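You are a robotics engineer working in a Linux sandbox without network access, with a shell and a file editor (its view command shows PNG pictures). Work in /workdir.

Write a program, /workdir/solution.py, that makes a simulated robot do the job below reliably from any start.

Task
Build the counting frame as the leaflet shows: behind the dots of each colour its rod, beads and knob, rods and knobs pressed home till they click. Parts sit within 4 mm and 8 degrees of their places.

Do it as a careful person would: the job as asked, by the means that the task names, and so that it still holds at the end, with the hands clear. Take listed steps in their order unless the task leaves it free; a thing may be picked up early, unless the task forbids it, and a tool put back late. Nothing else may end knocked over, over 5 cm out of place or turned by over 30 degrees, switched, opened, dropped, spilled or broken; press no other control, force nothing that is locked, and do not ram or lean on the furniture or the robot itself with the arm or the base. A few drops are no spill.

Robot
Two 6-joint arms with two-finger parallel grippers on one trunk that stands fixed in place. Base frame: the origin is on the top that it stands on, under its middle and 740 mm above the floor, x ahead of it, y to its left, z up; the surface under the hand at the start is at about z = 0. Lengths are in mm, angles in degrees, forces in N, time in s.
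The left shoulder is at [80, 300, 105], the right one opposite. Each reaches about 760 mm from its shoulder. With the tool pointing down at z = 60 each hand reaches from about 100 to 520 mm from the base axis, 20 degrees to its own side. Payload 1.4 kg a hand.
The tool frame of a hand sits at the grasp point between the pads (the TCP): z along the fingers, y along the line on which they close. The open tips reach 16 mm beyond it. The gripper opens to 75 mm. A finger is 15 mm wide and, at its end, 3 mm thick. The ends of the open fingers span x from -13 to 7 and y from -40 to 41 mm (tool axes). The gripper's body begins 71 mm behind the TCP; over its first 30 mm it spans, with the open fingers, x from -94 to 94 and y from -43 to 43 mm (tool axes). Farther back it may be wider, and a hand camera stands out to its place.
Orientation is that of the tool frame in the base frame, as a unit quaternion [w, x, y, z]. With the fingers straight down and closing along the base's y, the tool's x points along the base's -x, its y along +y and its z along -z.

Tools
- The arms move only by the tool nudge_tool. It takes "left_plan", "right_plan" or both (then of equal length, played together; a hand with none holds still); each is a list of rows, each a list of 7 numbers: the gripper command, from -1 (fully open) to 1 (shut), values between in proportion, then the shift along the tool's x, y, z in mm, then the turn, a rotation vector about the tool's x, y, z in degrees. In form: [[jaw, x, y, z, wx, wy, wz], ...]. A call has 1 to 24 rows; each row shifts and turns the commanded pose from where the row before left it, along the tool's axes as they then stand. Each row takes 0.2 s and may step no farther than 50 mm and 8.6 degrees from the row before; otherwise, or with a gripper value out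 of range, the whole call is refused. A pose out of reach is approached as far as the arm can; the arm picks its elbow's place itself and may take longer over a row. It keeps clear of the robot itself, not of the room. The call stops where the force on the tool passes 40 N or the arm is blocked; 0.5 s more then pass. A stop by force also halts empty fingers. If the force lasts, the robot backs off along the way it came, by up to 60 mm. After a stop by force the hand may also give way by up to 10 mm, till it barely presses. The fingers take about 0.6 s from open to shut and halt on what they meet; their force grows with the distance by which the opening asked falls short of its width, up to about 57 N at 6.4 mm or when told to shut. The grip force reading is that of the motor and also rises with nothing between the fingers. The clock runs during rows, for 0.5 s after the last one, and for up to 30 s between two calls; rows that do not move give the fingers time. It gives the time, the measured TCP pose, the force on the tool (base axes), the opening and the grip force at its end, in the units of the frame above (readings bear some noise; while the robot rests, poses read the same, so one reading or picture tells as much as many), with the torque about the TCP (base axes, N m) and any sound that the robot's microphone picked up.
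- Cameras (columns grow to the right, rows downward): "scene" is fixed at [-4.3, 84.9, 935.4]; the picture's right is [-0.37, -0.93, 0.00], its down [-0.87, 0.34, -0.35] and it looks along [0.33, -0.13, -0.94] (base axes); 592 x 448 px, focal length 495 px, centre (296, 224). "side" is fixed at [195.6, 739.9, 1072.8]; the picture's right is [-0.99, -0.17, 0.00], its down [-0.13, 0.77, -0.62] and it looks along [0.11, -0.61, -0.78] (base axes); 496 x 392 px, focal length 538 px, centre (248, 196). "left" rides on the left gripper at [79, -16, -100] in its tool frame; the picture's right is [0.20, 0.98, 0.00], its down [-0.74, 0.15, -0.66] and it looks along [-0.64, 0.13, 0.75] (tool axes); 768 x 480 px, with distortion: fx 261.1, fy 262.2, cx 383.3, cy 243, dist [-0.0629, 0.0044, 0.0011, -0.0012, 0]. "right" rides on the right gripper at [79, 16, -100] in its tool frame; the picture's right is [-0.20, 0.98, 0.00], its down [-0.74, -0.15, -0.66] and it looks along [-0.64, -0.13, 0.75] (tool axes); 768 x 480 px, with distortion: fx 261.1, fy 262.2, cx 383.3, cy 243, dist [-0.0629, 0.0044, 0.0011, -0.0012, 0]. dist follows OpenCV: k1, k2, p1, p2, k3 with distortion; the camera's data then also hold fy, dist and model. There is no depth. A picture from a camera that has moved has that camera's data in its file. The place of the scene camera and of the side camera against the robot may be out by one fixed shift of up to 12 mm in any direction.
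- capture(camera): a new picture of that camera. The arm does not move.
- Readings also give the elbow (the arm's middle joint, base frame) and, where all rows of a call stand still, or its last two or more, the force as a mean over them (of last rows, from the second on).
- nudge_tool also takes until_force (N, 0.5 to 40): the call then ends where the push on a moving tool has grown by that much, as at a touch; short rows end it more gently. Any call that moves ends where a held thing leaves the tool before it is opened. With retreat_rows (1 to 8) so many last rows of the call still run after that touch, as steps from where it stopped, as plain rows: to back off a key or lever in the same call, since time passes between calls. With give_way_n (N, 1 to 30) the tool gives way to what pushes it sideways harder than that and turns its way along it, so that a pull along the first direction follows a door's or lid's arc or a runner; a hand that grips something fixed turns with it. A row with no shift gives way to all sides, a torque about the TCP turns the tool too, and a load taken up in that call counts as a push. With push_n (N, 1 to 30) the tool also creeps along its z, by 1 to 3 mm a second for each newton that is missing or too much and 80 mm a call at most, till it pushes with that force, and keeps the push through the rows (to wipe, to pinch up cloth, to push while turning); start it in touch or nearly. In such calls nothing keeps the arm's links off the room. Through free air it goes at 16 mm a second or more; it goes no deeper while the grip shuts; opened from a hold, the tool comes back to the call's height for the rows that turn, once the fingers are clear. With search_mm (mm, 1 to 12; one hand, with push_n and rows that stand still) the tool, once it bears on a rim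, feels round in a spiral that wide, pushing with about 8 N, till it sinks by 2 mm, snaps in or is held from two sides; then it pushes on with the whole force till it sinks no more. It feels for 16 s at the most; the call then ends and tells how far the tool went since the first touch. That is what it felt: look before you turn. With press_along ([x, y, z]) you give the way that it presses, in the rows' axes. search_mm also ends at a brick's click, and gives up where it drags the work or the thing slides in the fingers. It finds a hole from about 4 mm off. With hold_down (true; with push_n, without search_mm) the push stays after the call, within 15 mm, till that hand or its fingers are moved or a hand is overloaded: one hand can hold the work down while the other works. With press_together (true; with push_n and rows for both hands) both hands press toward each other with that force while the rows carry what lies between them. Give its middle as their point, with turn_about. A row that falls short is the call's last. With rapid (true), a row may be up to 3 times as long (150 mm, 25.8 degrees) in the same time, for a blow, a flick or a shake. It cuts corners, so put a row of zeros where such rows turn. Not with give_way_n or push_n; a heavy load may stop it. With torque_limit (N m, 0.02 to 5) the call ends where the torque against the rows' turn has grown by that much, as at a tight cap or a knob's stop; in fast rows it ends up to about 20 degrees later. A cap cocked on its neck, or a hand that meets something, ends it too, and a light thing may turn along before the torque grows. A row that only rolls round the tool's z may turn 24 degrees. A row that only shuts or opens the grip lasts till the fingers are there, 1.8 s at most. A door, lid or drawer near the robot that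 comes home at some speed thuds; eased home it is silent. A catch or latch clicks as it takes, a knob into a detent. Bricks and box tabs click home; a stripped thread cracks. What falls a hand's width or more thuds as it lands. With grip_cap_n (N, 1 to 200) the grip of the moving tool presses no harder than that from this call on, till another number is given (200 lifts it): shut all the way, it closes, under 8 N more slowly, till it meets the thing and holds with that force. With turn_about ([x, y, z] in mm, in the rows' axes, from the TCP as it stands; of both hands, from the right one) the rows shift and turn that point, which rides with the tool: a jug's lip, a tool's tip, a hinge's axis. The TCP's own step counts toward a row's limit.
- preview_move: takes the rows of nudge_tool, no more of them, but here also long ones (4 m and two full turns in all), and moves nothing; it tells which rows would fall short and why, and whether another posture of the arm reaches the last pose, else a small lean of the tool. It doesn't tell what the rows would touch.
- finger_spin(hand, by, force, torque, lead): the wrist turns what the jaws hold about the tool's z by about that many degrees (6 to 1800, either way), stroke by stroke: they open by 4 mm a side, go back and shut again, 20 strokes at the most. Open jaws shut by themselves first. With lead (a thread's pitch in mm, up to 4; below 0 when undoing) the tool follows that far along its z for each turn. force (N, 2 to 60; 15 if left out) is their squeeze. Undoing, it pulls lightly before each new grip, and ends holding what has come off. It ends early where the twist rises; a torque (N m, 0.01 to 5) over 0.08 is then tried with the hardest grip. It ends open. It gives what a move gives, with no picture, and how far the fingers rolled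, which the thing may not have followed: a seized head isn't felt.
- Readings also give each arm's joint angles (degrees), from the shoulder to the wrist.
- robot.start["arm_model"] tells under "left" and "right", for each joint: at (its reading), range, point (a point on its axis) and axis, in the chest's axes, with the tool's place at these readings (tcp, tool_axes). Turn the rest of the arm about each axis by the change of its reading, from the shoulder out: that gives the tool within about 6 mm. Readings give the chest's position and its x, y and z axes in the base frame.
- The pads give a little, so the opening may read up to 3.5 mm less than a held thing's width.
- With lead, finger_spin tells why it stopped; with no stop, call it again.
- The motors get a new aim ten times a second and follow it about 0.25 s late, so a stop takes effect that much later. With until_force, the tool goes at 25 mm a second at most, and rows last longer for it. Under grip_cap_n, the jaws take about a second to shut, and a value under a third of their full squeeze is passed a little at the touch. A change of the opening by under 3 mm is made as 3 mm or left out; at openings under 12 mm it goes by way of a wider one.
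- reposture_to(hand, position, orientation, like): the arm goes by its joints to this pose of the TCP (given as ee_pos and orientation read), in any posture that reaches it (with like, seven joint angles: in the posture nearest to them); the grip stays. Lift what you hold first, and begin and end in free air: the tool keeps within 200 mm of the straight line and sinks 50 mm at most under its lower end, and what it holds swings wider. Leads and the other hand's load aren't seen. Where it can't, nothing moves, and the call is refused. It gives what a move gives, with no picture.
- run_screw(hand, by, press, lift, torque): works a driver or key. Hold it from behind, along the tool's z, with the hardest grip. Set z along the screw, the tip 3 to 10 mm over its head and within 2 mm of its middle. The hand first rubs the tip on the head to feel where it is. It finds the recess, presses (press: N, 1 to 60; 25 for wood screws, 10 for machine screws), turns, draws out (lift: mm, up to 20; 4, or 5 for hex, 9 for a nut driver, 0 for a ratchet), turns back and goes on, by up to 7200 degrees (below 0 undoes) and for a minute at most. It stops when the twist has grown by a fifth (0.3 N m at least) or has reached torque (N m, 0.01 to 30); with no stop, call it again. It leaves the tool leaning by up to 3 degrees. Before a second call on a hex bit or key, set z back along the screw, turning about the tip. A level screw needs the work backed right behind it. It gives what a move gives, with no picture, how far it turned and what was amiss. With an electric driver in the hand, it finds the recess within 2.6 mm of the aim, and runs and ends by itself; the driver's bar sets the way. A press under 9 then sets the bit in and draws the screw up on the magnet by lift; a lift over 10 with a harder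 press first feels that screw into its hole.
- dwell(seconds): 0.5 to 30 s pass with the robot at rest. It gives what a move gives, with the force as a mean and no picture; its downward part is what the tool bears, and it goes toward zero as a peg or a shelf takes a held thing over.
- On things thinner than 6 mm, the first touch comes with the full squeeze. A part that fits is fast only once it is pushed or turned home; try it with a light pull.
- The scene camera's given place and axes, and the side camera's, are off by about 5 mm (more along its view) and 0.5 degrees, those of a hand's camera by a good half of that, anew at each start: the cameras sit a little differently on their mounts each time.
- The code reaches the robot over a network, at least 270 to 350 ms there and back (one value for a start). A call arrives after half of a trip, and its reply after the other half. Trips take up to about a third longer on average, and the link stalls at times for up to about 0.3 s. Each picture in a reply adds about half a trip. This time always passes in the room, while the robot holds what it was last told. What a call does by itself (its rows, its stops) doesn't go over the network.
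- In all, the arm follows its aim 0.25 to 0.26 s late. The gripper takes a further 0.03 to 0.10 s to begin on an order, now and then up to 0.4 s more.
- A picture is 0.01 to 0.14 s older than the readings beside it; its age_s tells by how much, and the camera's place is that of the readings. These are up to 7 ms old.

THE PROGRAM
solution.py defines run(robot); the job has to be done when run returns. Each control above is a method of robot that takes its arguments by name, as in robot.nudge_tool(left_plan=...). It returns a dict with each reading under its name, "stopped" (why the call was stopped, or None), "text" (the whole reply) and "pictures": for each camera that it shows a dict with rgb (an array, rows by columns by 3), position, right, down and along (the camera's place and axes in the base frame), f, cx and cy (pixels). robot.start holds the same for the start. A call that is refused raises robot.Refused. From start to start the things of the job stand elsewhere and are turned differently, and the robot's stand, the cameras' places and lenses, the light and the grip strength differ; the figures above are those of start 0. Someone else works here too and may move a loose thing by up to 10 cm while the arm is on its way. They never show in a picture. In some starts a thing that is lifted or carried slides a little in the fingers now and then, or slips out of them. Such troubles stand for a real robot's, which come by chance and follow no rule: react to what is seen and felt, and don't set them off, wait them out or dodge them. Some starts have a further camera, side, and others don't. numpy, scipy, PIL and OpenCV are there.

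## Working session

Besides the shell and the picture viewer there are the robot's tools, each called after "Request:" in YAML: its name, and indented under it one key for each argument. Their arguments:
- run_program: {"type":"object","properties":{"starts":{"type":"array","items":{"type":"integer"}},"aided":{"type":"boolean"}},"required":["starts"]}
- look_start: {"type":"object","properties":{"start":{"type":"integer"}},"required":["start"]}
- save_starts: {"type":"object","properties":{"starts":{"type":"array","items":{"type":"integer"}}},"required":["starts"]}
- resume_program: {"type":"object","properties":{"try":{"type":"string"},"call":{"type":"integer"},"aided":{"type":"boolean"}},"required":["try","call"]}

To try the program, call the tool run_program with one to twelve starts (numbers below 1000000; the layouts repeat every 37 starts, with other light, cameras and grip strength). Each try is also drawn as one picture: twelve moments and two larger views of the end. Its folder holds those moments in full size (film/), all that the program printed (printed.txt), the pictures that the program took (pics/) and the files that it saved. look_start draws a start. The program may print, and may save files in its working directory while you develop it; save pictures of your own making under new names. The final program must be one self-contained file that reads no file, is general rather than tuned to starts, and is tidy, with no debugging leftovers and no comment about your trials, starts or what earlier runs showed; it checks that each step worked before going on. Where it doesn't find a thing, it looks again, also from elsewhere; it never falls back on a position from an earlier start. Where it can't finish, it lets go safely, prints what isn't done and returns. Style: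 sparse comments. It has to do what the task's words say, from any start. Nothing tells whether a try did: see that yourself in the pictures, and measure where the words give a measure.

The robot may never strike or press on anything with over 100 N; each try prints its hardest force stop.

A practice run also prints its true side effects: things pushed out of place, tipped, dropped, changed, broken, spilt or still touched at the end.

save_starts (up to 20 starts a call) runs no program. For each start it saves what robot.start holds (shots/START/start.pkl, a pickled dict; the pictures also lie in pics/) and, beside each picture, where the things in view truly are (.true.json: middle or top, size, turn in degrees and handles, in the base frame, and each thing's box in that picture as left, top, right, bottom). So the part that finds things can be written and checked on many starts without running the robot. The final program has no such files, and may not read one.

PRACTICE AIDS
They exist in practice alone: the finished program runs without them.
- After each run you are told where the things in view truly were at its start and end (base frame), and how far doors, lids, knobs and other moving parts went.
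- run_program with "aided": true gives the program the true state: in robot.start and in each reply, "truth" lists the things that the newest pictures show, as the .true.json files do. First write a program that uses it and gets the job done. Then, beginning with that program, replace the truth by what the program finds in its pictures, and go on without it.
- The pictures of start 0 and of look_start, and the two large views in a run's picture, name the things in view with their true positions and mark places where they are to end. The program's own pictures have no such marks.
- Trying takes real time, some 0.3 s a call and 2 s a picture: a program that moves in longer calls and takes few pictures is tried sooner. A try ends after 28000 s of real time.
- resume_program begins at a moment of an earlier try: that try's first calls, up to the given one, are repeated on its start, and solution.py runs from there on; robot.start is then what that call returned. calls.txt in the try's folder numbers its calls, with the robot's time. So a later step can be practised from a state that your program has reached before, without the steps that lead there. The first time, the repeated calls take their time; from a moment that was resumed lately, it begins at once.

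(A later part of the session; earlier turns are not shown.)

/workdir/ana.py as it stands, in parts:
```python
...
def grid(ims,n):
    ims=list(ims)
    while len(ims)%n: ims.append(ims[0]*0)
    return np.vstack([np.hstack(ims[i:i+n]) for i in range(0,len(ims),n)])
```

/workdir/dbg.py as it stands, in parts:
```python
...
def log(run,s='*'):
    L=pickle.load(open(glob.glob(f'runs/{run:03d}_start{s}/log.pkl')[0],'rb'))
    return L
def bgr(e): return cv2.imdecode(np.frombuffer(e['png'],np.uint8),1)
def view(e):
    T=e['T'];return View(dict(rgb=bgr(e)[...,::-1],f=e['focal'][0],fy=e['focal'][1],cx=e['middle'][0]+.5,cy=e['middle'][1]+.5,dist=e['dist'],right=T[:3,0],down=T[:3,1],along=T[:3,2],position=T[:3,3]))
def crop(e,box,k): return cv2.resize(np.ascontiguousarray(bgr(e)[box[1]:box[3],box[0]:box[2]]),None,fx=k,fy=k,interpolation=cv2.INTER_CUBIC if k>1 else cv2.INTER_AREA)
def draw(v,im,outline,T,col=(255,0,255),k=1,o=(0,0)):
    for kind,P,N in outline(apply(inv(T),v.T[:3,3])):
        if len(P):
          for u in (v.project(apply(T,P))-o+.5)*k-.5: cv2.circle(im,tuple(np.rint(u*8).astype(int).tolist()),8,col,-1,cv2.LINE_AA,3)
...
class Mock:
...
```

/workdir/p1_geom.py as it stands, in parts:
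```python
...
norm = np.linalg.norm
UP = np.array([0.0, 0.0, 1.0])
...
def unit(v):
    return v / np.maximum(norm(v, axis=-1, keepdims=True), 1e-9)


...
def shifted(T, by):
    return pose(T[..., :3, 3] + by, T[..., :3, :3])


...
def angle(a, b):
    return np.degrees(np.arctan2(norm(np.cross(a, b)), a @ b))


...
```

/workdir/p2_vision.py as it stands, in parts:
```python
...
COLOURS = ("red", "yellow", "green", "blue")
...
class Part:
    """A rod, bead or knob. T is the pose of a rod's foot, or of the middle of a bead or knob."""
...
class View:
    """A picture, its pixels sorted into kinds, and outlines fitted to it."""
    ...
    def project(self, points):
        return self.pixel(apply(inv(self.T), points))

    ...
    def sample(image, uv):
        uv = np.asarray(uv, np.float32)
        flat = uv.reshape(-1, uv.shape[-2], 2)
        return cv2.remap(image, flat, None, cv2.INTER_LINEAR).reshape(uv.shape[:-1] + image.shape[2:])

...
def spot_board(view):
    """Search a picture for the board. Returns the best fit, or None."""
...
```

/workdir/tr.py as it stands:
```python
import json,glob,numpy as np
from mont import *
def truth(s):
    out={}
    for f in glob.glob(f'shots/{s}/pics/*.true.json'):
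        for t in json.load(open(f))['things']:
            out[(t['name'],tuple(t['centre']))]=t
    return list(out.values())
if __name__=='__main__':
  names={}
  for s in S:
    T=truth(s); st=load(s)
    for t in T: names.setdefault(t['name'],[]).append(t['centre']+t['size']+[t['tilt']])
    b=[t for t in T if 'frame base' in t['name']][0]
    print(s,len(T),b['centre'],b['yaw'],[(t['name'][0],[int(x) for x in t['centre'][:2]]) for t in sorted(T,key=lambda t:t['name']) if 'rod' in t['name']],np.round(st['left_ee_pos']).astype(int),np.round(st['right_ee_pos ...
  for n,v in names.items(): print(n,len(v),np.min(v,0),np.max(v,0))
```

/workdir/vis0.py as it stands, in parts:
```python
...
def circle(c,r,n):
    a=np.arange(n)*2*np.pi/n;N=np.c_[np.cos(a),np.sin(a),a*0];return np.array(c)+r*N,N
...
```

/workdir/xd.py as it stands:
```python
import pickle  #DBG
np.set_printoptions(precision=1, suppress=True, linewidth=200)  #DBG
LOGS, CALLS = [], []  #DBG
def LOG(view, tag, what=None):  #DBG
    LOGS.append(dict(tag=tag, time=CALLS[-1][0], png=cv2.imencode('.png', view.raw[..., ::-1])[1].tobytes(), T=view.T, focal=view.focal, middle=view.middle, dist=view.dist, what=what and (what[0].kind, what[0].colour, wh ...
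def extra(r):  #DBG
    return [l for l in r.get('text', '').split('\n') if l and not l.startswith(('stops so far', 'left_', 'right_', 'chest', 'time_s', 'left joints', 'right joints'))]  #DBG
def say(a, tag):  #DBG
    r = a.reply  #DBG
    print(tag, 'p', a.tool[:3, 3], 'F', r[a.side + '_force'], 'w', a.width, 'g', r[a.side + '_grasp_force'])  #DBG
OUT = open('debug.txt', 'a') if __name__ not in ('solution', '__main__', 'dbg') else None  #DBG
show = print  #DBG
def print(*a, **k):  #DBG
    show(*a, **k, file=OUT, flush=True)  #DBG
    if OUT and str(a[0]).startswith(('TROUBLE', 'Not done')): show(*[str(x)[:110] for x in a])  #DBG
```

```bash
cd /workdir && cat > t9.py <<'E'
from dbg import *
import sys
run,s,t0,t1=int(sys.argv[1]),int(sys.argv[2]),float(sys.argv[3]),float(sys.argv[4])
L=[e for e in log(run,s) if t0<=e['time']<=t1]
box=eval(sys.argv[5]) if len(sys.argv)>5 else (230,60,560,370)
k=float(sys.argv[6]) if len(sys.argv)>6 else 1.1
ims=[]
for e in L[:16]:
    if bgr(e).shape[1]!=768: continue
    im=crop(e,box,k)
    if e['what']:
        p=Part(*e['what']);v=view(e)
        T=p.T
        if p.kind=='rod' and 'held' in e['tag']: pass
        else: draw(v,im,p.outline,T,k=k,o=box[:2])
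    cv2.putText(im,'%d %s'%(e['time'],e['tag']),(4,16),0,.5,(255,0,255),2);ims.append(im)
cv2.imwrite('v/a.png',grid(ims,int(sys.argv[7]) if len(sys.argv)>7 else 4))
E
python3 t9.py 23 5 675 738
```

```text
(no output)
```

View /workdir/v/a.png

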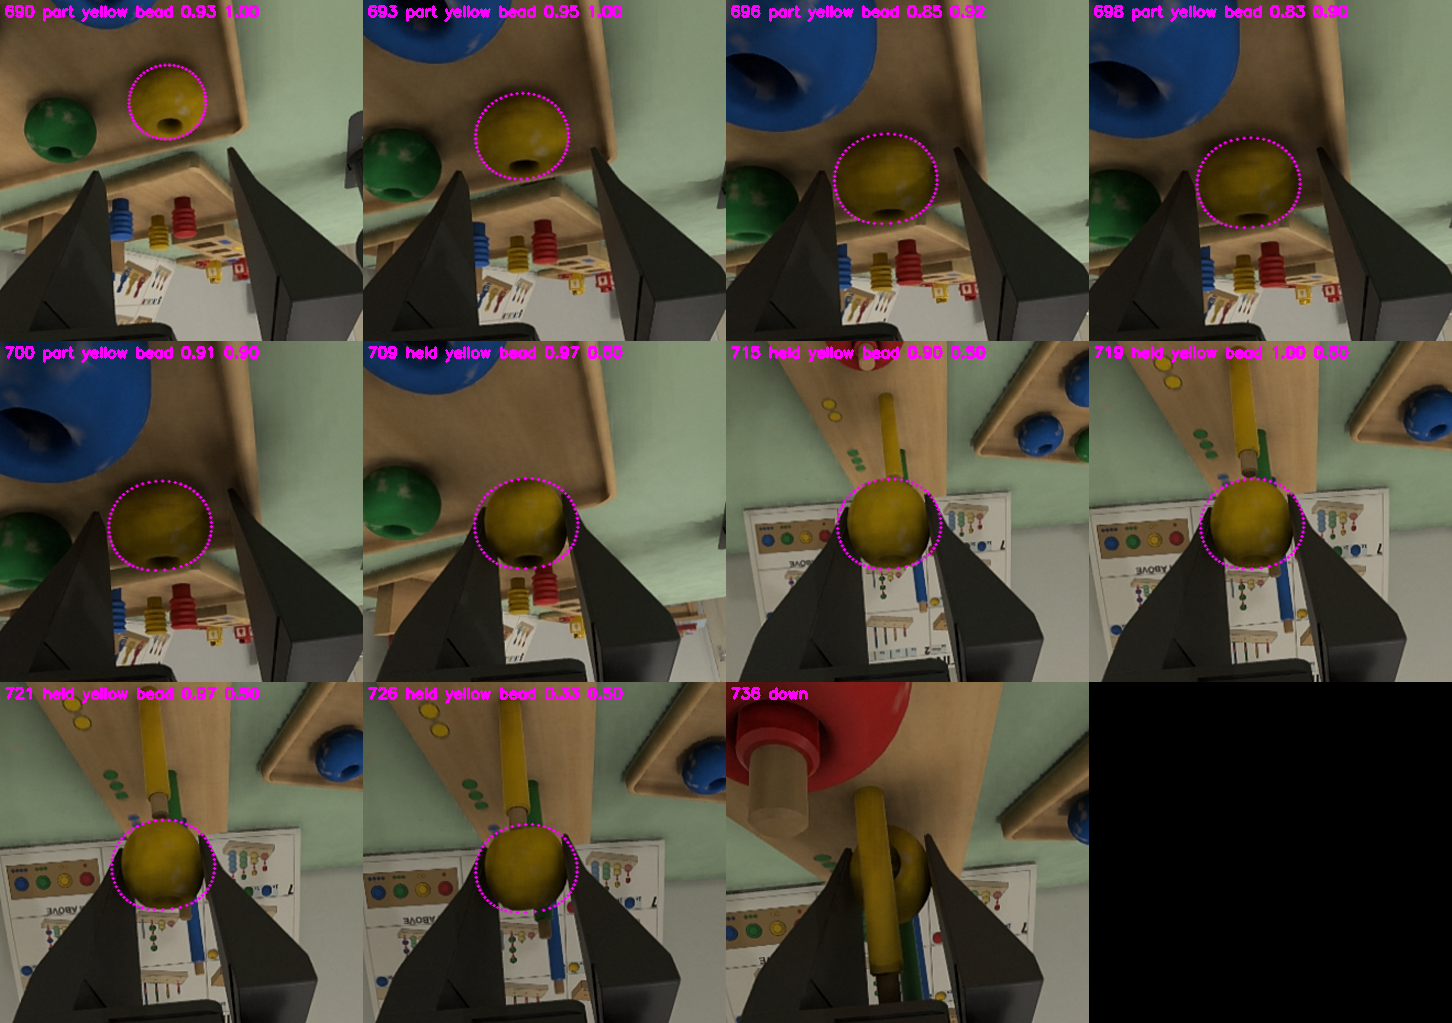

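```bash
cd /workdir && for s in 1 2 3 4 5 6 7 8; do echo "--- $s"; awk '/^==/{if(l)print l; l=substr($2,1,1) substr($3,1,1)" t"$8":"} /^  touch/{sub(/F.*/,""); gsub(/  */," "); sub(/touch /,""); match($0,/level .*/); lv=substr($0,RSTART+6); sub(/level.*/,""); l=l $0 sprintf("L%.1f",lv)} /END/{l=l" "$NF} END{print l}' runs/023_start$s/debug.txt | grep -v "^.b" | cut -c1-420; done; sed -n '/== red knob/,/TROUBLE/p' runs/023_start6/debug.txt | grep -v hover | head -50
```

```text
--- 1
br t25: [-0.9 1.2 0. ] L-0.3 IN
gr t25: [-1.5 -0.7 0. ] L0.6 IN
yr t20: [-3.8 0.7 0. ] L-2.0 IN
rr t25: [-2.1 0.6 0. ] L-2.0 IN
rk t15: [ 1.2 -0.1 0. ] L1.8 [ 4.8 -0.6 0. ] L5.4 [-1.2 0.1 0. ] L3.3 -- [-6.6 -0.3 0. ] L-1.1 IN
yk t15: [-9.7 1.4 0. ] L-3.8 -- [5.2 0.1 0. ] L2.0 [-1.5 -0.3 0. ] L3.4 -- [-4.4 0.8 0. ] L0.2 IN
gk t15:
gk t15: [-8.1 -0.1 0. ] L-3.7 IN
--- 2
br t20: [-2.7 0.6 0. ] L-1.0 IN
gr t45: [-2. 0.7 0. ] L-1.4 IN
yr t15: [2.4 0.8 0. ] L4.2 [0.1 0.4 0. ] L3.6 IN
rr t15: [0.1 0.3 0. ] L4.8 -- [-3.7 -0.2 0. ] L2.5 IN
--- 3
br t30: [-1.6 0.1 0. ] L-1.2 IN
gr t25: [-4.8 0.3 0. ] L-1.7 IN
yr t20: [-1.7 1.6 0. ] L-0.8 IN
rr t20: [-4.8 -0. 0. ] L-1.8 IN
rk t10: [-6.9 0.4 0. ] L-3.7 IN
yk t10: [ 2. -1.3 0. ] L2.8 [-6. -0.7 0. ] L2.8 IN
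gk t20:
gk t20:
gk t20:
--- 4
br t20: [-2.1 -0.1 0. ] L-1.6 IN
gr t45: [-3.7 -1.3 0. ] L-0.6 IN
yr t15: [-2.5 0.4 0. ] L-1.2 IN
rr t15: [-2.8 1. 0. ] L-0.5 IN
rk t5: [-2.4 0. 0. ] L0.5 IN
yk t5: [-6.9 1.6 0. ] L-3.1 -- [ 5.5 -1.3 0. ] L3.4 [-4.4 1. 0. ] L1.5 IN
gk t10: [-6.1 1.6 0. ] L-2.8 IN
bk t20: [-8.8 1. 0. ] L-3.9 -- [6.2 0.4 0. ] L1.7 [-5.5 0.4 0. ] L0.0 IN
--- 5
br t30: [-0. 0.7 0. ] L-0.7 IN
gr t30: [-1.4 1. 0. ] L-0.9 IN
yr t30: [-2.3 0.6 0. ] L-1.3 IN
rr t20: [-3.5 0.5 0. ] L-1.5 IN
--- 6
br t20: [-1.3 0.3 -0. ] L-1.4 IN
gr t45: [-3.2 0.2 0. ] L-1.2 IN
yr t15: [-1.7 0.2 0. ] L-2.4 IN
rr t20: [-2.5 -0.5 0. ] L-1.2 IN
rk t25: [-7.2 0.2 0. ] L-2.3 -- [ 2.1 -0.1 0. ] L-0.5 [-10.5 1. -0. ] L-3.9 -- [ 1.4 -0.4 0. ] L-0.6 [-9.6 0.8 0. ] L-3.6 -- [ 1.8 -0.2 0. ] L-0.4 [-8.6 1.1 0. ] L-3.0 -- [ 2.3 -0.9 0. ] L-0.2 [-9. 0.4 0. ] L-2.8 -- [ 2.1 -0.6 0. ] L-0.5 [-8. 1. 0.] L-2.2 -- [ 1.9 -0.8 0. ] L-0.5 [-5.9 0.4 0. ] L-1.8 -- [ 2.1 -1.1 0. ] L-0.5 [-6.9 1.1 0. ] L-2.2 -- [ 2.2 -1. 0. ] L-0.3 [-8.3 1.3 0. ] L-2.9 -- [ 3.6 -1. 0. ] L-0.2 [-1
yk t5: [-5.2 0.1 0. ] L-1.1 IN
gk t10: [-4.3 -0. 0. ] L-1.9 IN
bk t25: [-7. 1.2 0. ] L-2.2 -- [ 5.3 -0.9 0. ] L1.1 [-8.3 1.3 0. ] L-2.1 -- [ 4.7 -1.9 0. ] L1.0 [-6.3 1.3 0. ] L-0.6 IN
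--- 7
br t30: [-0.7 -0.1 0. ] L0.6 IN
gr t30:
gr t30: [-1.1 0.9 0. ] L-0.3 IN
yr t30: [-2.6 1.5 0. ] L-0.0 IN
rr t25: [-0.2 0.7 0. ] L2.7 -- [-5.2 0.9 0. ] L-0.3 -- [ 6.8 -1.7 0. ] L5.5 [-2.7 -0.5 0. ] L3.2 -- [-1.1 1.2 0. ] L4.1 IN
rk t5: [-6.3 1.3 0. ] L-2.3 IN
yk t5: [ 1.7 -0.1 0. ] L2.5 [-6. 0.7 0. ] L0.6 IN
gk t15:
gk t15:
gk t15:
--- 8
br t35: [2. 0.1 0. ] L2.7 [1.7 0.4 0. ] L3.3 [ 2.3 -2.6 0. ] L7.2 [ 3.1 -0.1 0. ] L6.8 [ 0.4 -1.1 0. ] L7.4 IN
gr t30: [-3.9 -0.2 0. ] L1.7 IN
yr t30: [-1.7 0.8 0. ] L-1.4 IN
rr t20: [-2.4 0.3 0. ] L-2.3 IN
rk t5: [-6. 1.8 -0. ] L-3.5 -- [ 2.8 -1.3 0. ] L1.8 [-5.3 0.8 0. ] L0.2 IN
yk t5:
== red knob right burden 7 tilt 25  1247.8 [ 252.2 -604.9   19.6]
  seen [-2.5  3.   2.2] 0.94 1.0 
  seen [-0.4  1.5  1.8] 0.79 1.0 
  seen [ 0.  -0.1 -1.1] 0.85 1.0 
  seen [-0.1 -0.1 -0. ] 0.81 1.0 
shut [ 0.7 -0.   2.8] p [ 249.  -600.    25.2] F [-1.6, 0.8, 1.5] w 27.7 g 58.2
  held [-0.1  0.3  1. ] 4.582881863894133e-10
  peg [-1.  -0.1 -0. ] 24.0 26.0
  fit burden 0 yaw -10 [-16.5 -20.6 123.3  43.1   3.3   5.3]
  peg [-0.6 -0.1  0. ] 28.0 29.0
  peg [-0.7 -0.2  0. ] 25.0 28.0
  peg [-0.7 -0.   0. ] 17.0 17.0
  touch [-7.2  0.2  0. ] level -2.2782555478235906 F [-0.8, 1.1, 1.3]
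  peg [ 0. -0. -0.] 0.0 0.0
  slid [-7.   0.7 -8.1] F [-6.8, 0.4, -0.9]
  peg [ 0.  0. -0.] 0.0 0.0
  END knob [-7.1  0.8 -8.7] F [-5.9, 1.2, 2.5] --
  peg [-0.5 -0.1  0. ] 28.0 29.0
  peg [-0.5 -0.3  0. ] 23.0 25.0
  peg [-0.5 -0.1  0. ] 21.0 23.0
  touch [ 2.1 -0.1  0. ] level -0.4840379920380684 F [-4.3, 1.5, 1.5]
  peg [-0.5 -0.3  0. ] 28.0 29.0
  peg [-0.6 -0.2  0. ] 25.0 28.0
  peg [-0.7 -0.2 -0. ] 12.0 15.0
  touch [-10.5   1.   -0. ] level -3.859476737978795 F [-1.7, 0.9, 0.9]
  peg [-0.  0.  0.] 0.0 0.0
  slid [-9.6  1.  -6.9] F [-8.0, 1.0, 1.1]
  peg [ 0. -0. -0.] 0.0 0.0
  END knob [-9.9  1.1 -7.5] F [-6.1, 0.7, 2.1] --
  peg [-0.9  0.3  0. ] 28.0 29.0
  peg [-0.6 -0.   0. ] 24.0 26.0
  peg [-0.4  0.2  0. ] 22.0 23.0
  touch [ 1.4 -0.4  0. ] level -0.6146015437620207 F [-4.0, 2.2, -0.9]
  peg [-0.7  0.1  0. ] 28.0 29.0
  peg [-0.8 -0.1  0. ] 25.0 28.0
  peg [-0.4  0.2  0. ] 16.0 16.0
  touch [-9.6  0.8  0. ] level -3.5982287205135037 F [-1.3, 0.1, -0.3]
  peg [-0.  0. -0.] 0.0 0.0
  slid [-9.3  1.  -7. ] F [-7.0, -0.1, 0.7]
  peg [-0. -0. -0.] 0.0 0.0
  END knob [-9.4  1.2 -7.5] F [-5.5, 0.5, 2.0] --
  peg [-0.6  0.2  0. ] 27.0 29.0
  peg [-0.6  0.3  0. ] 24.0 25.0
  peg [-0.4 -0.   0. ] 22.0 23.0
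  touch [ 1.8 -0.2  0. ] level -0.3535788569426188 F [-4.2, 1.3, 0.5]
  peg [-0.5  0.   0. ] 28.0 29.0
  peg [-0.5 -0.   0. ] 25.0 29.0
  peg [-0.4 -0.3  0. ] 15.0 16.0
  touch [-8.6  1.1  0. ] level -2.9972534114188534 F [-0.7, 0.7, 0.8]
  peg [-0.  0.  0.] 0.0 0.0
```

```bash
cd /workdir && sed -n '/== green knob/,$p' runs/023_start1/debug.txt | grep -v "peg\|hover" | cut -c1-150 | head -40; echo; tail -22 runs/023_start2/debug.txt | cut -c1-150; echo; sed -n '/== yellow knob/,$p' runs/023_start8/debug.txt | cut -c1-150; cat > t11.py <<'E'
from dbg import *
import sys
ims=[]
for run,s,i in eval(sys.argv[1]):
    e=log(run,s)[i-1];im=bgr(e)
    if e['what']:
        p=Part(*e['what']);draw(view(e),im,p.outline,p.T)
    im=cv2.resize(im,(640,400),interpolation=cv2.INTER_AREA)
    cv2.putText(im,'%d %d %s'%(s,e['time'],e['tag']),(4,16),0,.5,(255,0,255),2);ims.append(im)
cv2.imwrite('v/a.png',grid(ims,3))
E
python3 t11.py "[(23,1,215),(23,3,200),(23,7,214),(23,7,21),(23,8,193),(23,8,195),(23,5,118),(23,5,131),(23,2,83)]"
```

```text
== green knob right burden 4 tilt 15  1629.8 [ 339.4 -205.9   19.6]
  seen [ 0.1  2.8 -4. ] 1.0 1.0 
  seen [ 4.2  0.5 -3.1] 0.85 1.0 
TROUBLE the green knob is not where it was 1645.3 215
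stock 2 [] rest [('yellow knob', 0.4), ('red knob', 0.3)] [ 364.6 -437.   534.9]
== green knob right burden 4 tilt 15  1720.4 [ 336.2 -204.3   19.6]
  seen [ 2.9  0.4 -3.1] 0.98 1.0 
  seen [ 4.7  0.3 -3.9] 0.81 1.0 
  seen [1.1 1.3 1. ] 0.56 1.0 
  seen [ 0.4  0.5 -0.2] 0.56 1.0 
  seen [ 0.5 -0.  -0.9] 0.6 1.0 
shut [-0.2  0.3  7.6] p [ 346.5 -201.8   19.9] F [-5.0, -2.5, 7.3] w 27.3 g 58.2
  held [ 3.4 -0.7  1.3] 7.414251318686567e-10
  fit burden 4 yaw 50 [52.4  0.4 86.1 72.1 -0.9 -2.3]
  touch [-8.1 -0.1  0. ] level -3.7428663675646874 F [-0.3, 0.0, 2.1]
  slid [ 6.7  1.  -3.8] F [-3.2, -3.5, -3.2]
  END knob [ 5.5  1.1 -4.9] F [-4.8, -7.0, -1.4] IN
  press 8 0.0 p [297.1  -2.  166.1] F [2.0, 2.9, 12.5] w 26.3 g 59.1
  press 14 0.0 p [297.2  -2.2 165.7] F [-0.7, 0.0, 15.2] w 26.3 g 58.9
   !! 1796.8 ['stopped in row 8 (right hand): the held thing left the tool; the commanded pose is now the measured one']
TROUBLE the green knob did not click 1798.9 235
stock 1 [] rest [('yellow knob', 0.4), ('red knob', 0.4)] [ 364.6 -437.   534.9]
TROUBLE no green knob is within reach 1877.5 243
stock 1 [] rest [('red knob', 0.4)] [ 364.6 -437.   534.9]

  hover [-1.  -0.1  0.8]
  peg [-0.4 -0.1 -0. ] 36.0 37.0
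  hover [ 1.7 -0.3  0.8]
  peg [ 1.2  0.3 -0. ] 7.0 7.0
  thread [-0.4  0.4 -9.9]
  down [-0.8  0.7  2.5] p [281.9 -63.8  63.4] F [0.4, 2.5, 2.2] w 36.6 g 4.5
== yellow bead left burden 5 tilt 20  803.9 [199.7 264.9  22. ]
  seen [13.8 22.3  5.2] 0.95 1.0 
  seen [-1.5  0.8  0.8] 0.92 1.0 
  seen [-1.8  0.7 -0.8] 0.9 1.0 
  seen [ 0.6  0.3 -1.1] 0.93 0.98 
  seen [-0.7  0.1 -1.7] 0.92 0.98 
shut [3.9 1.  6.9] p [210.9 294.7  31.3] F [-4.5, -3.2, 24.6] w 38.6 g 3.4
  held [-0.5 -0.9  0.1] 1.2466099435577174e-05
TROUBLE no room to fit the yellow bead 846.3 83
  board again [-0.7 -2.1  2.1  0.2  0.2 -3.2]
TROUBLE no room to fit the yellow bead 860.0 84
  board again [ 0.  -0.   2.2  0.2  0.2 -0. ]
TROUBLE no room to fit the yellow bead 860.0 85
  board again [0.  0.  2.2 0.2 0.2 0. ]
TROUBLE no room to fit the yellow bead 860.0 86
  board again [-0.   0.   2.2  0.2  0.2 -0. ]

== yellow knob right burden 2 tilt 5  1444.3 [ 346.1 -254.2   19.6]
  seen [1.2 2.8 0.1] 1.0 1.0 
  seen [ 0.2  0.4 -0.1] 0.92 1.0 
  seen [-0.3  0.3  0.9] 0.9 1.0 
  seen [-0.4 -0.1  0.7] 0.88 1.0 
  seen [-0.2  0.5  0.1] 0.79 1.0 
shut [-0.9  0.4  2.9] p [ 344.8 -250.9   24. ] F [2.2, -0.3, -0.4] w 28.0 g 56.8
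  held [-0.8  1.1  1.2] 4.559455956164389e-10
TROUBLE the yellow knob does not sit in the hand as it should 1479.5 193
  board again [ -0.7  -4.6  -0.7   0.1   0.5 179.3]
  board lost 76.0 134.0
  peg [-0.  0.  0.] 0.0 0.0
TROUBLE the yellow rod is not where it was 1492.8 195
  board again [ 0.1 -0.1 -0.1  0.3 -0.1 -0. ]
  board lost 79.0 138.0
  peg [ 3.3 -5.9 -0. ] 2.0 20.0
TROUBLE the yellow rod is not where it was 1507.7 197
  board again [-0.   0.  -0.4  0.3 -0.  -0. ]
  board lost 78.0 138.0
  peg [-0.  0. -0.] 0.0 18.0
TROUBLE the yellow rod is not where it was 1521.0 199
  board again [ 0.1  0.1 -0.5  0.3 -0.   0. ]
```

View /workdir/v/a.png

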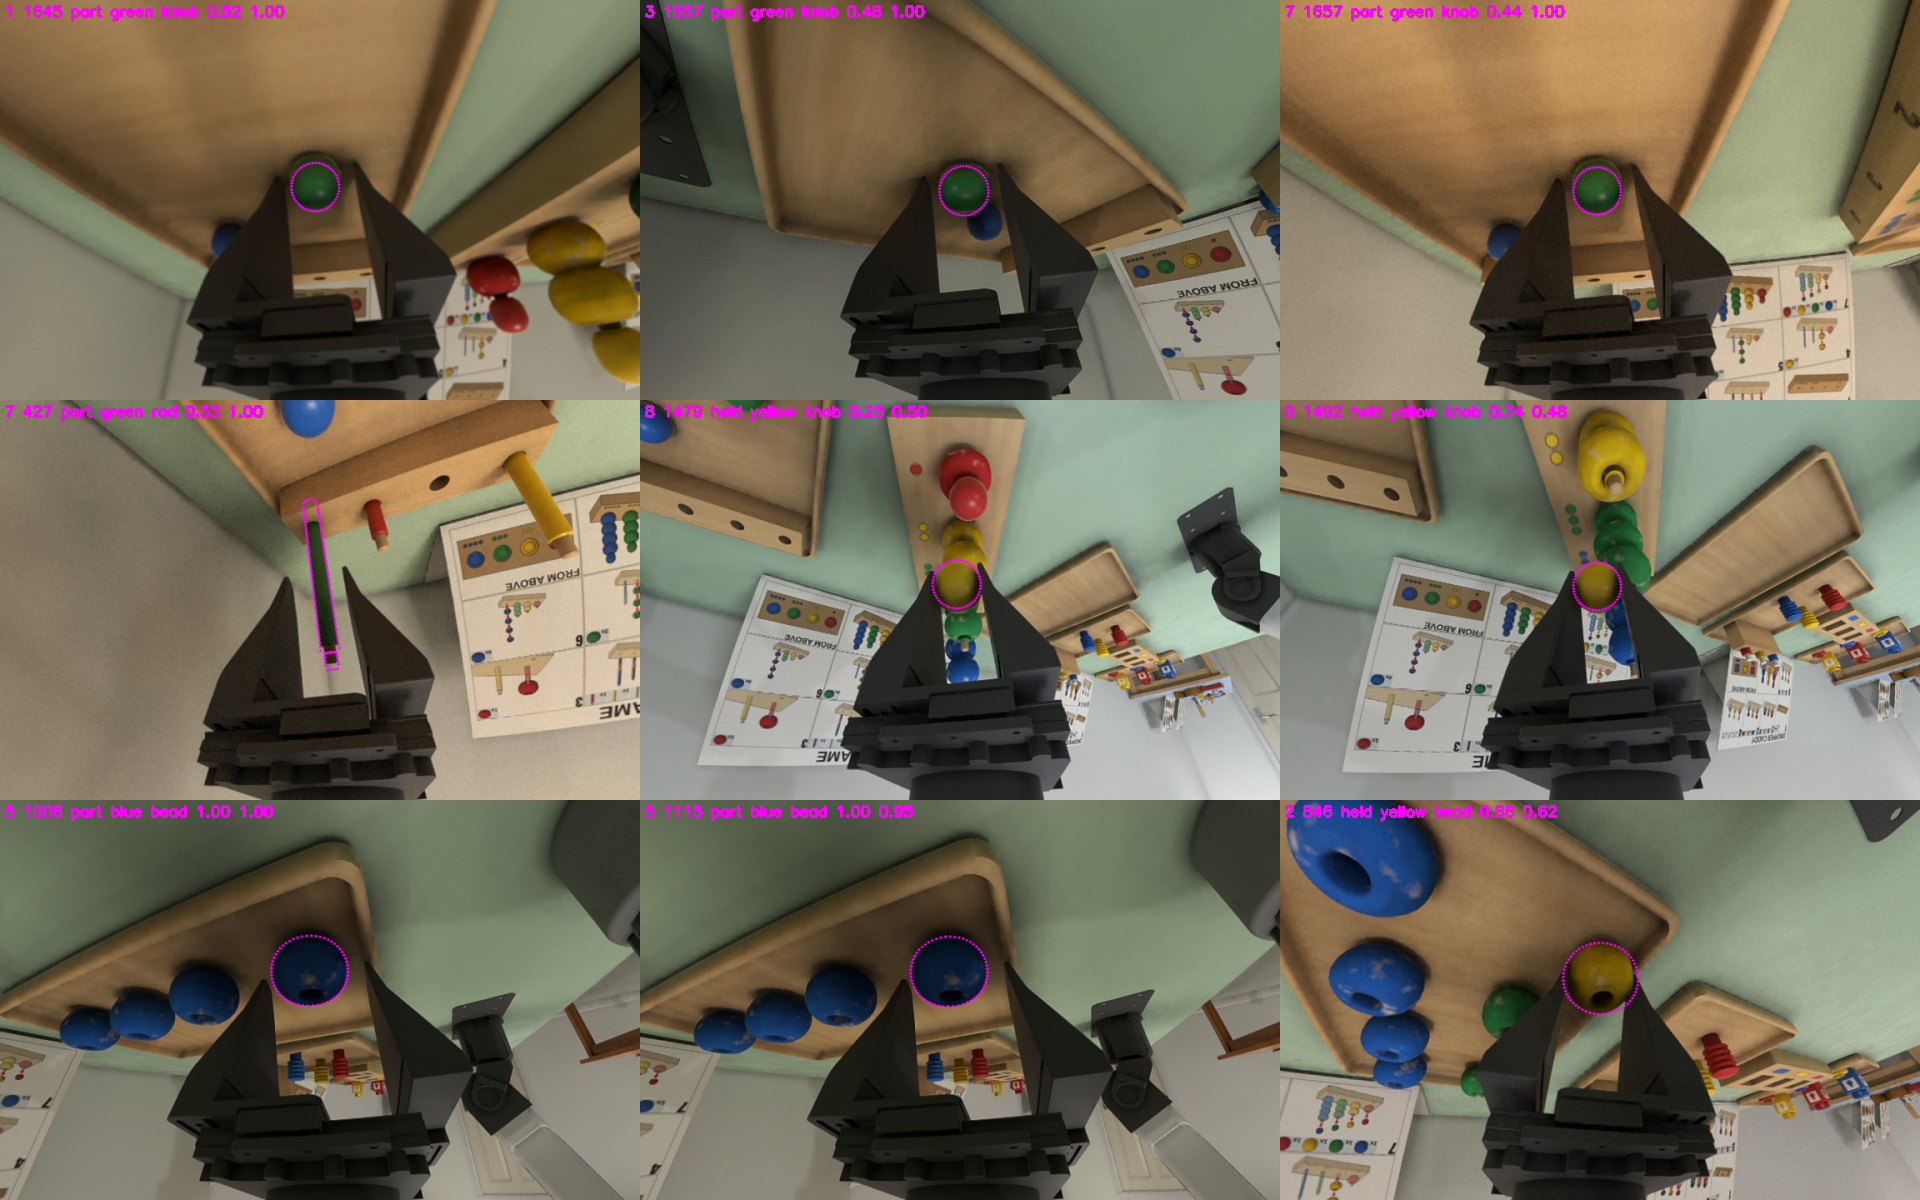

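```bash
cd /workdir && cat > t12.py <<'E'
from dbg import *
np.set_printoptions(precision=2,suppress=True,linewidth=220)
ims=[]
for run,s,i in [(23,1,215),(23,3,200),(23,7,214),(23,8,193)]:
    e=log(run,s)[i-1];v=view(e);p=Part(*e['what']);u=v.project(p.place).astype(int)
    box=(u[0]-50,u[1]-50,u[0]+50,u[1]+50)
    a=crop(e,box,4);a=np.clip(255*(a/255.)**.6,0,255).astype(np.uint8)
    ims.append(a)
    if s in(1,7):
      for dy in range(-44,-14,3): print(dy,v.rgb[u[1]+dy,u[0]].round(),v.chroma[u[1]+dy,u[0]],end=' | ')
      print()
e=log(23,7)[20];v=view(e)
for dx in range(-12,14,3): print(v.rgb[220,378+dx].round(),v.chroma[220,378+dx],end=' | ')
cv2.imwrite('v/a.png',grid(ims,4))
# trays
from tr import truth
out=[]
for s in (0,5,9,14,20,30):
    m=Mock(s);v=View(m.start['pictures']['scene']);f=spot_board(v)
    b=[t for t in truth(s) if 'frame base' in t['name']][0]
    if f: v.T=shifted(v.T,np.r_[b['centre'][:2],0]-f.T[:3,3])
    G=np.stack(np.meshgrid(np.arange(600,80,-1.5),np.arange(500,-720,-1.5),[22.],indexing='ij'),-1)[:,:,0]
    im=np.ascontiguousarray(v.sample(v.rgb,v.project(G))[...,::-1]).astype(np.uint8)
    for x in range(100,600,100): cv2.line(im,(0,int((600-x)/1.5)),(12,int((600-x)/1.5)),(255,0,255))
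    out.append(im)
cv2.imwrite('v/b.png',grid(out,2))
E
python3 t12.py
```

```text
-44 [70. 55. 34.] [ 0.21 -0.4 ] | -41 [35. 28. 13.] [ 0.19 -0.52] | -38 [45. 43. 20.] [ 0.04 -0.6 ] | -35 [37. 44. 16.] [-0.15 -0.78] | -32 [36. 50. 19.] [-0.27 -0.77] | -29 [37. 54. 21.] [-0.33 -0.77] | -26 [37. 58. 22.] [-0.37 -0.77] | -23 [36. 61. 23.] [-0.45 -0.79] | -20 [38. 64. 25.] [-0.45 -0.78] | -17 [38. 66. 27.] [-0.48 -0.76] | 
-44 [98. 72. 46.] [ 0.28 -0.4 ] | -41 [50. 36. 20.] [ 0.27 -0.45] | -38 [57. 48. 26.] [ 0.15 -0.48] | -35 [47. 49. 18.] [-0.03 -0.79] | -32 [43. 52. 19.] [-0.17 -0.8 ] | -29 [46. 60. 23.] [-0.23 -0.78] | -26 [45. 64. 25.] [-0.3  -0.79] | -23 [43. 66. 24.] [-0.37 -0.85] | -20 [50. 75. 29.] [-0.36 -0.81] | -17 [47. 76. 29.] [-0.44 -0.82] | 
[136. 145. 111.] [-0.06 -0.25] | [141. 147. 114.] [-0.04 -0.24] | [140. 148. 113.] [-0.05 -0.25] | [ 95. 105.  76.] [-0.09 -0.29] | [31. 46. 21.] [-0.33 -0.65] | [36. 51. 24.] [-0.28 -0.6 ] | [37. 53. 24.] [-0.31 -0.66] | [39. 60. 24.] [-0.36 -0.73] | [41. 64. 27.] [-0.38 -0.71] | 
```

View /workdir/v/a.png

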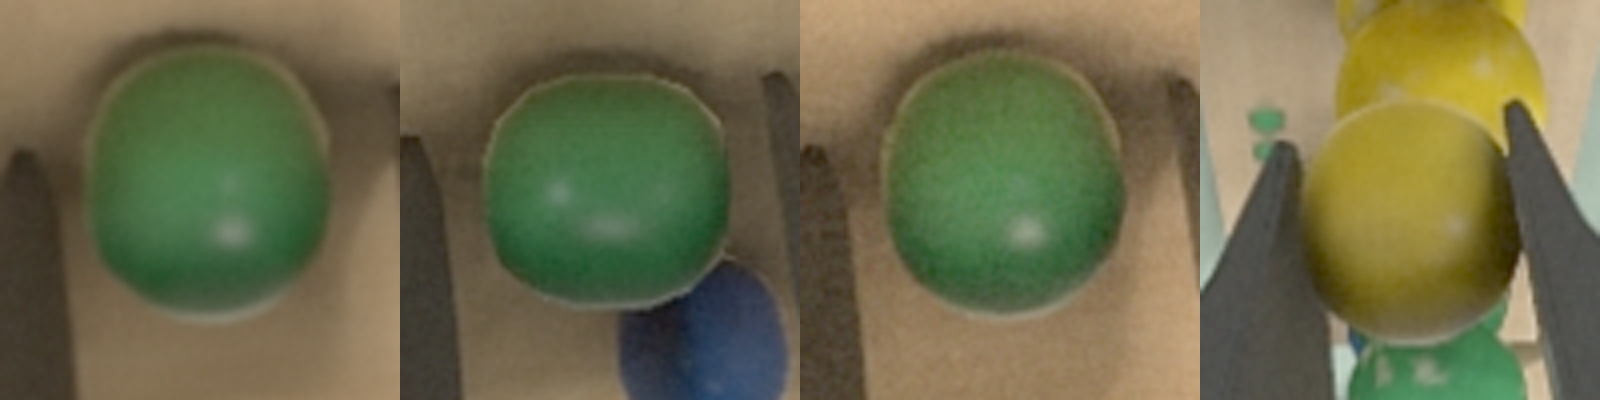

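View /workdir/v/b.png

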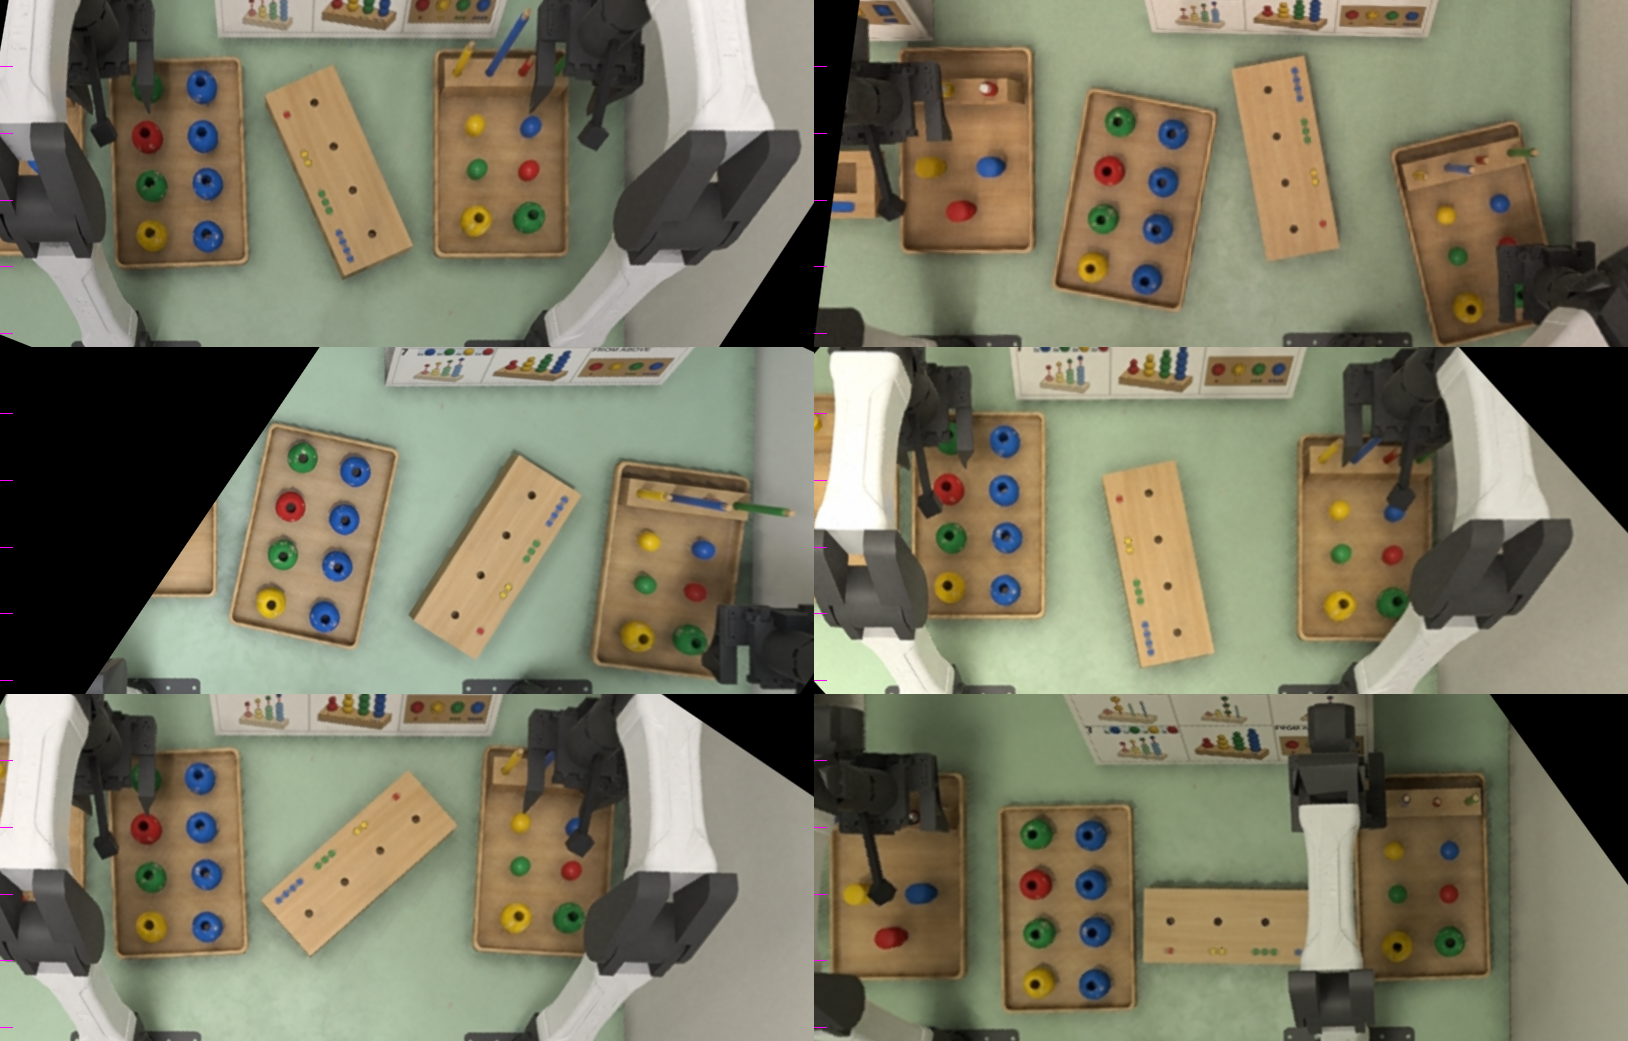

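```bash
cd /workdir && cat > t12.py <<'E'
from dbg import *
from tr import truth
seen=set()
for s in range(0,22):
    for t in truth(s):
        if 'knob' in t['name'] and t['name'].split()[0] in COLOURS and len(t['name'].split())==2: seen.add((t['name'],tuple(t['size']),t['centre'][2]))
print(sorted(seen))
ims=[]
for c in COLOURS:
  for run,s in [(23,4),(23,6),(21,0)]:
    L=[e for e in log(run,s) if e['tag'].startswith('part %s knob'%c)]
    for e in (L[0],L[-1]):
        v=view(e);p=Part(*e['what'])
        # undistorted view toward the knob
        d=p.place-v.T[:3,3];D=norm(d);z=d/D;x=unit(np.cross(z,UP));y=np.cross(z,x)
        g=np.linspace(-22,22,264);G=p.place+g[None,:,None]*x+g[:,None,None]*y
        a=v.sample(bgr(e).astype(np.float32),v.project(G))
        a=np.clip(255*(a/255.)**.6,0,255).astype(np.uint8).copy()
        cv2.circle(a,(132,132),int(14.6*6),(255,0,255),1)
        cv2.putText(a,'%d'%angle(z,-UP),(4,16),0,.5,(255,0,255),2)
        ims.append(a)
cv2.imwrite('v/a.png',grid(ims,6))
E
python3 t12.py
```

```text
[('green knob', (29.0, 29.0, 29.0), 20.0), ('red knob', (29.0, 29.0, 29.0), 20.0), ('yellow knob', (29.0, 29.0, 29.0), 20.0)]
```

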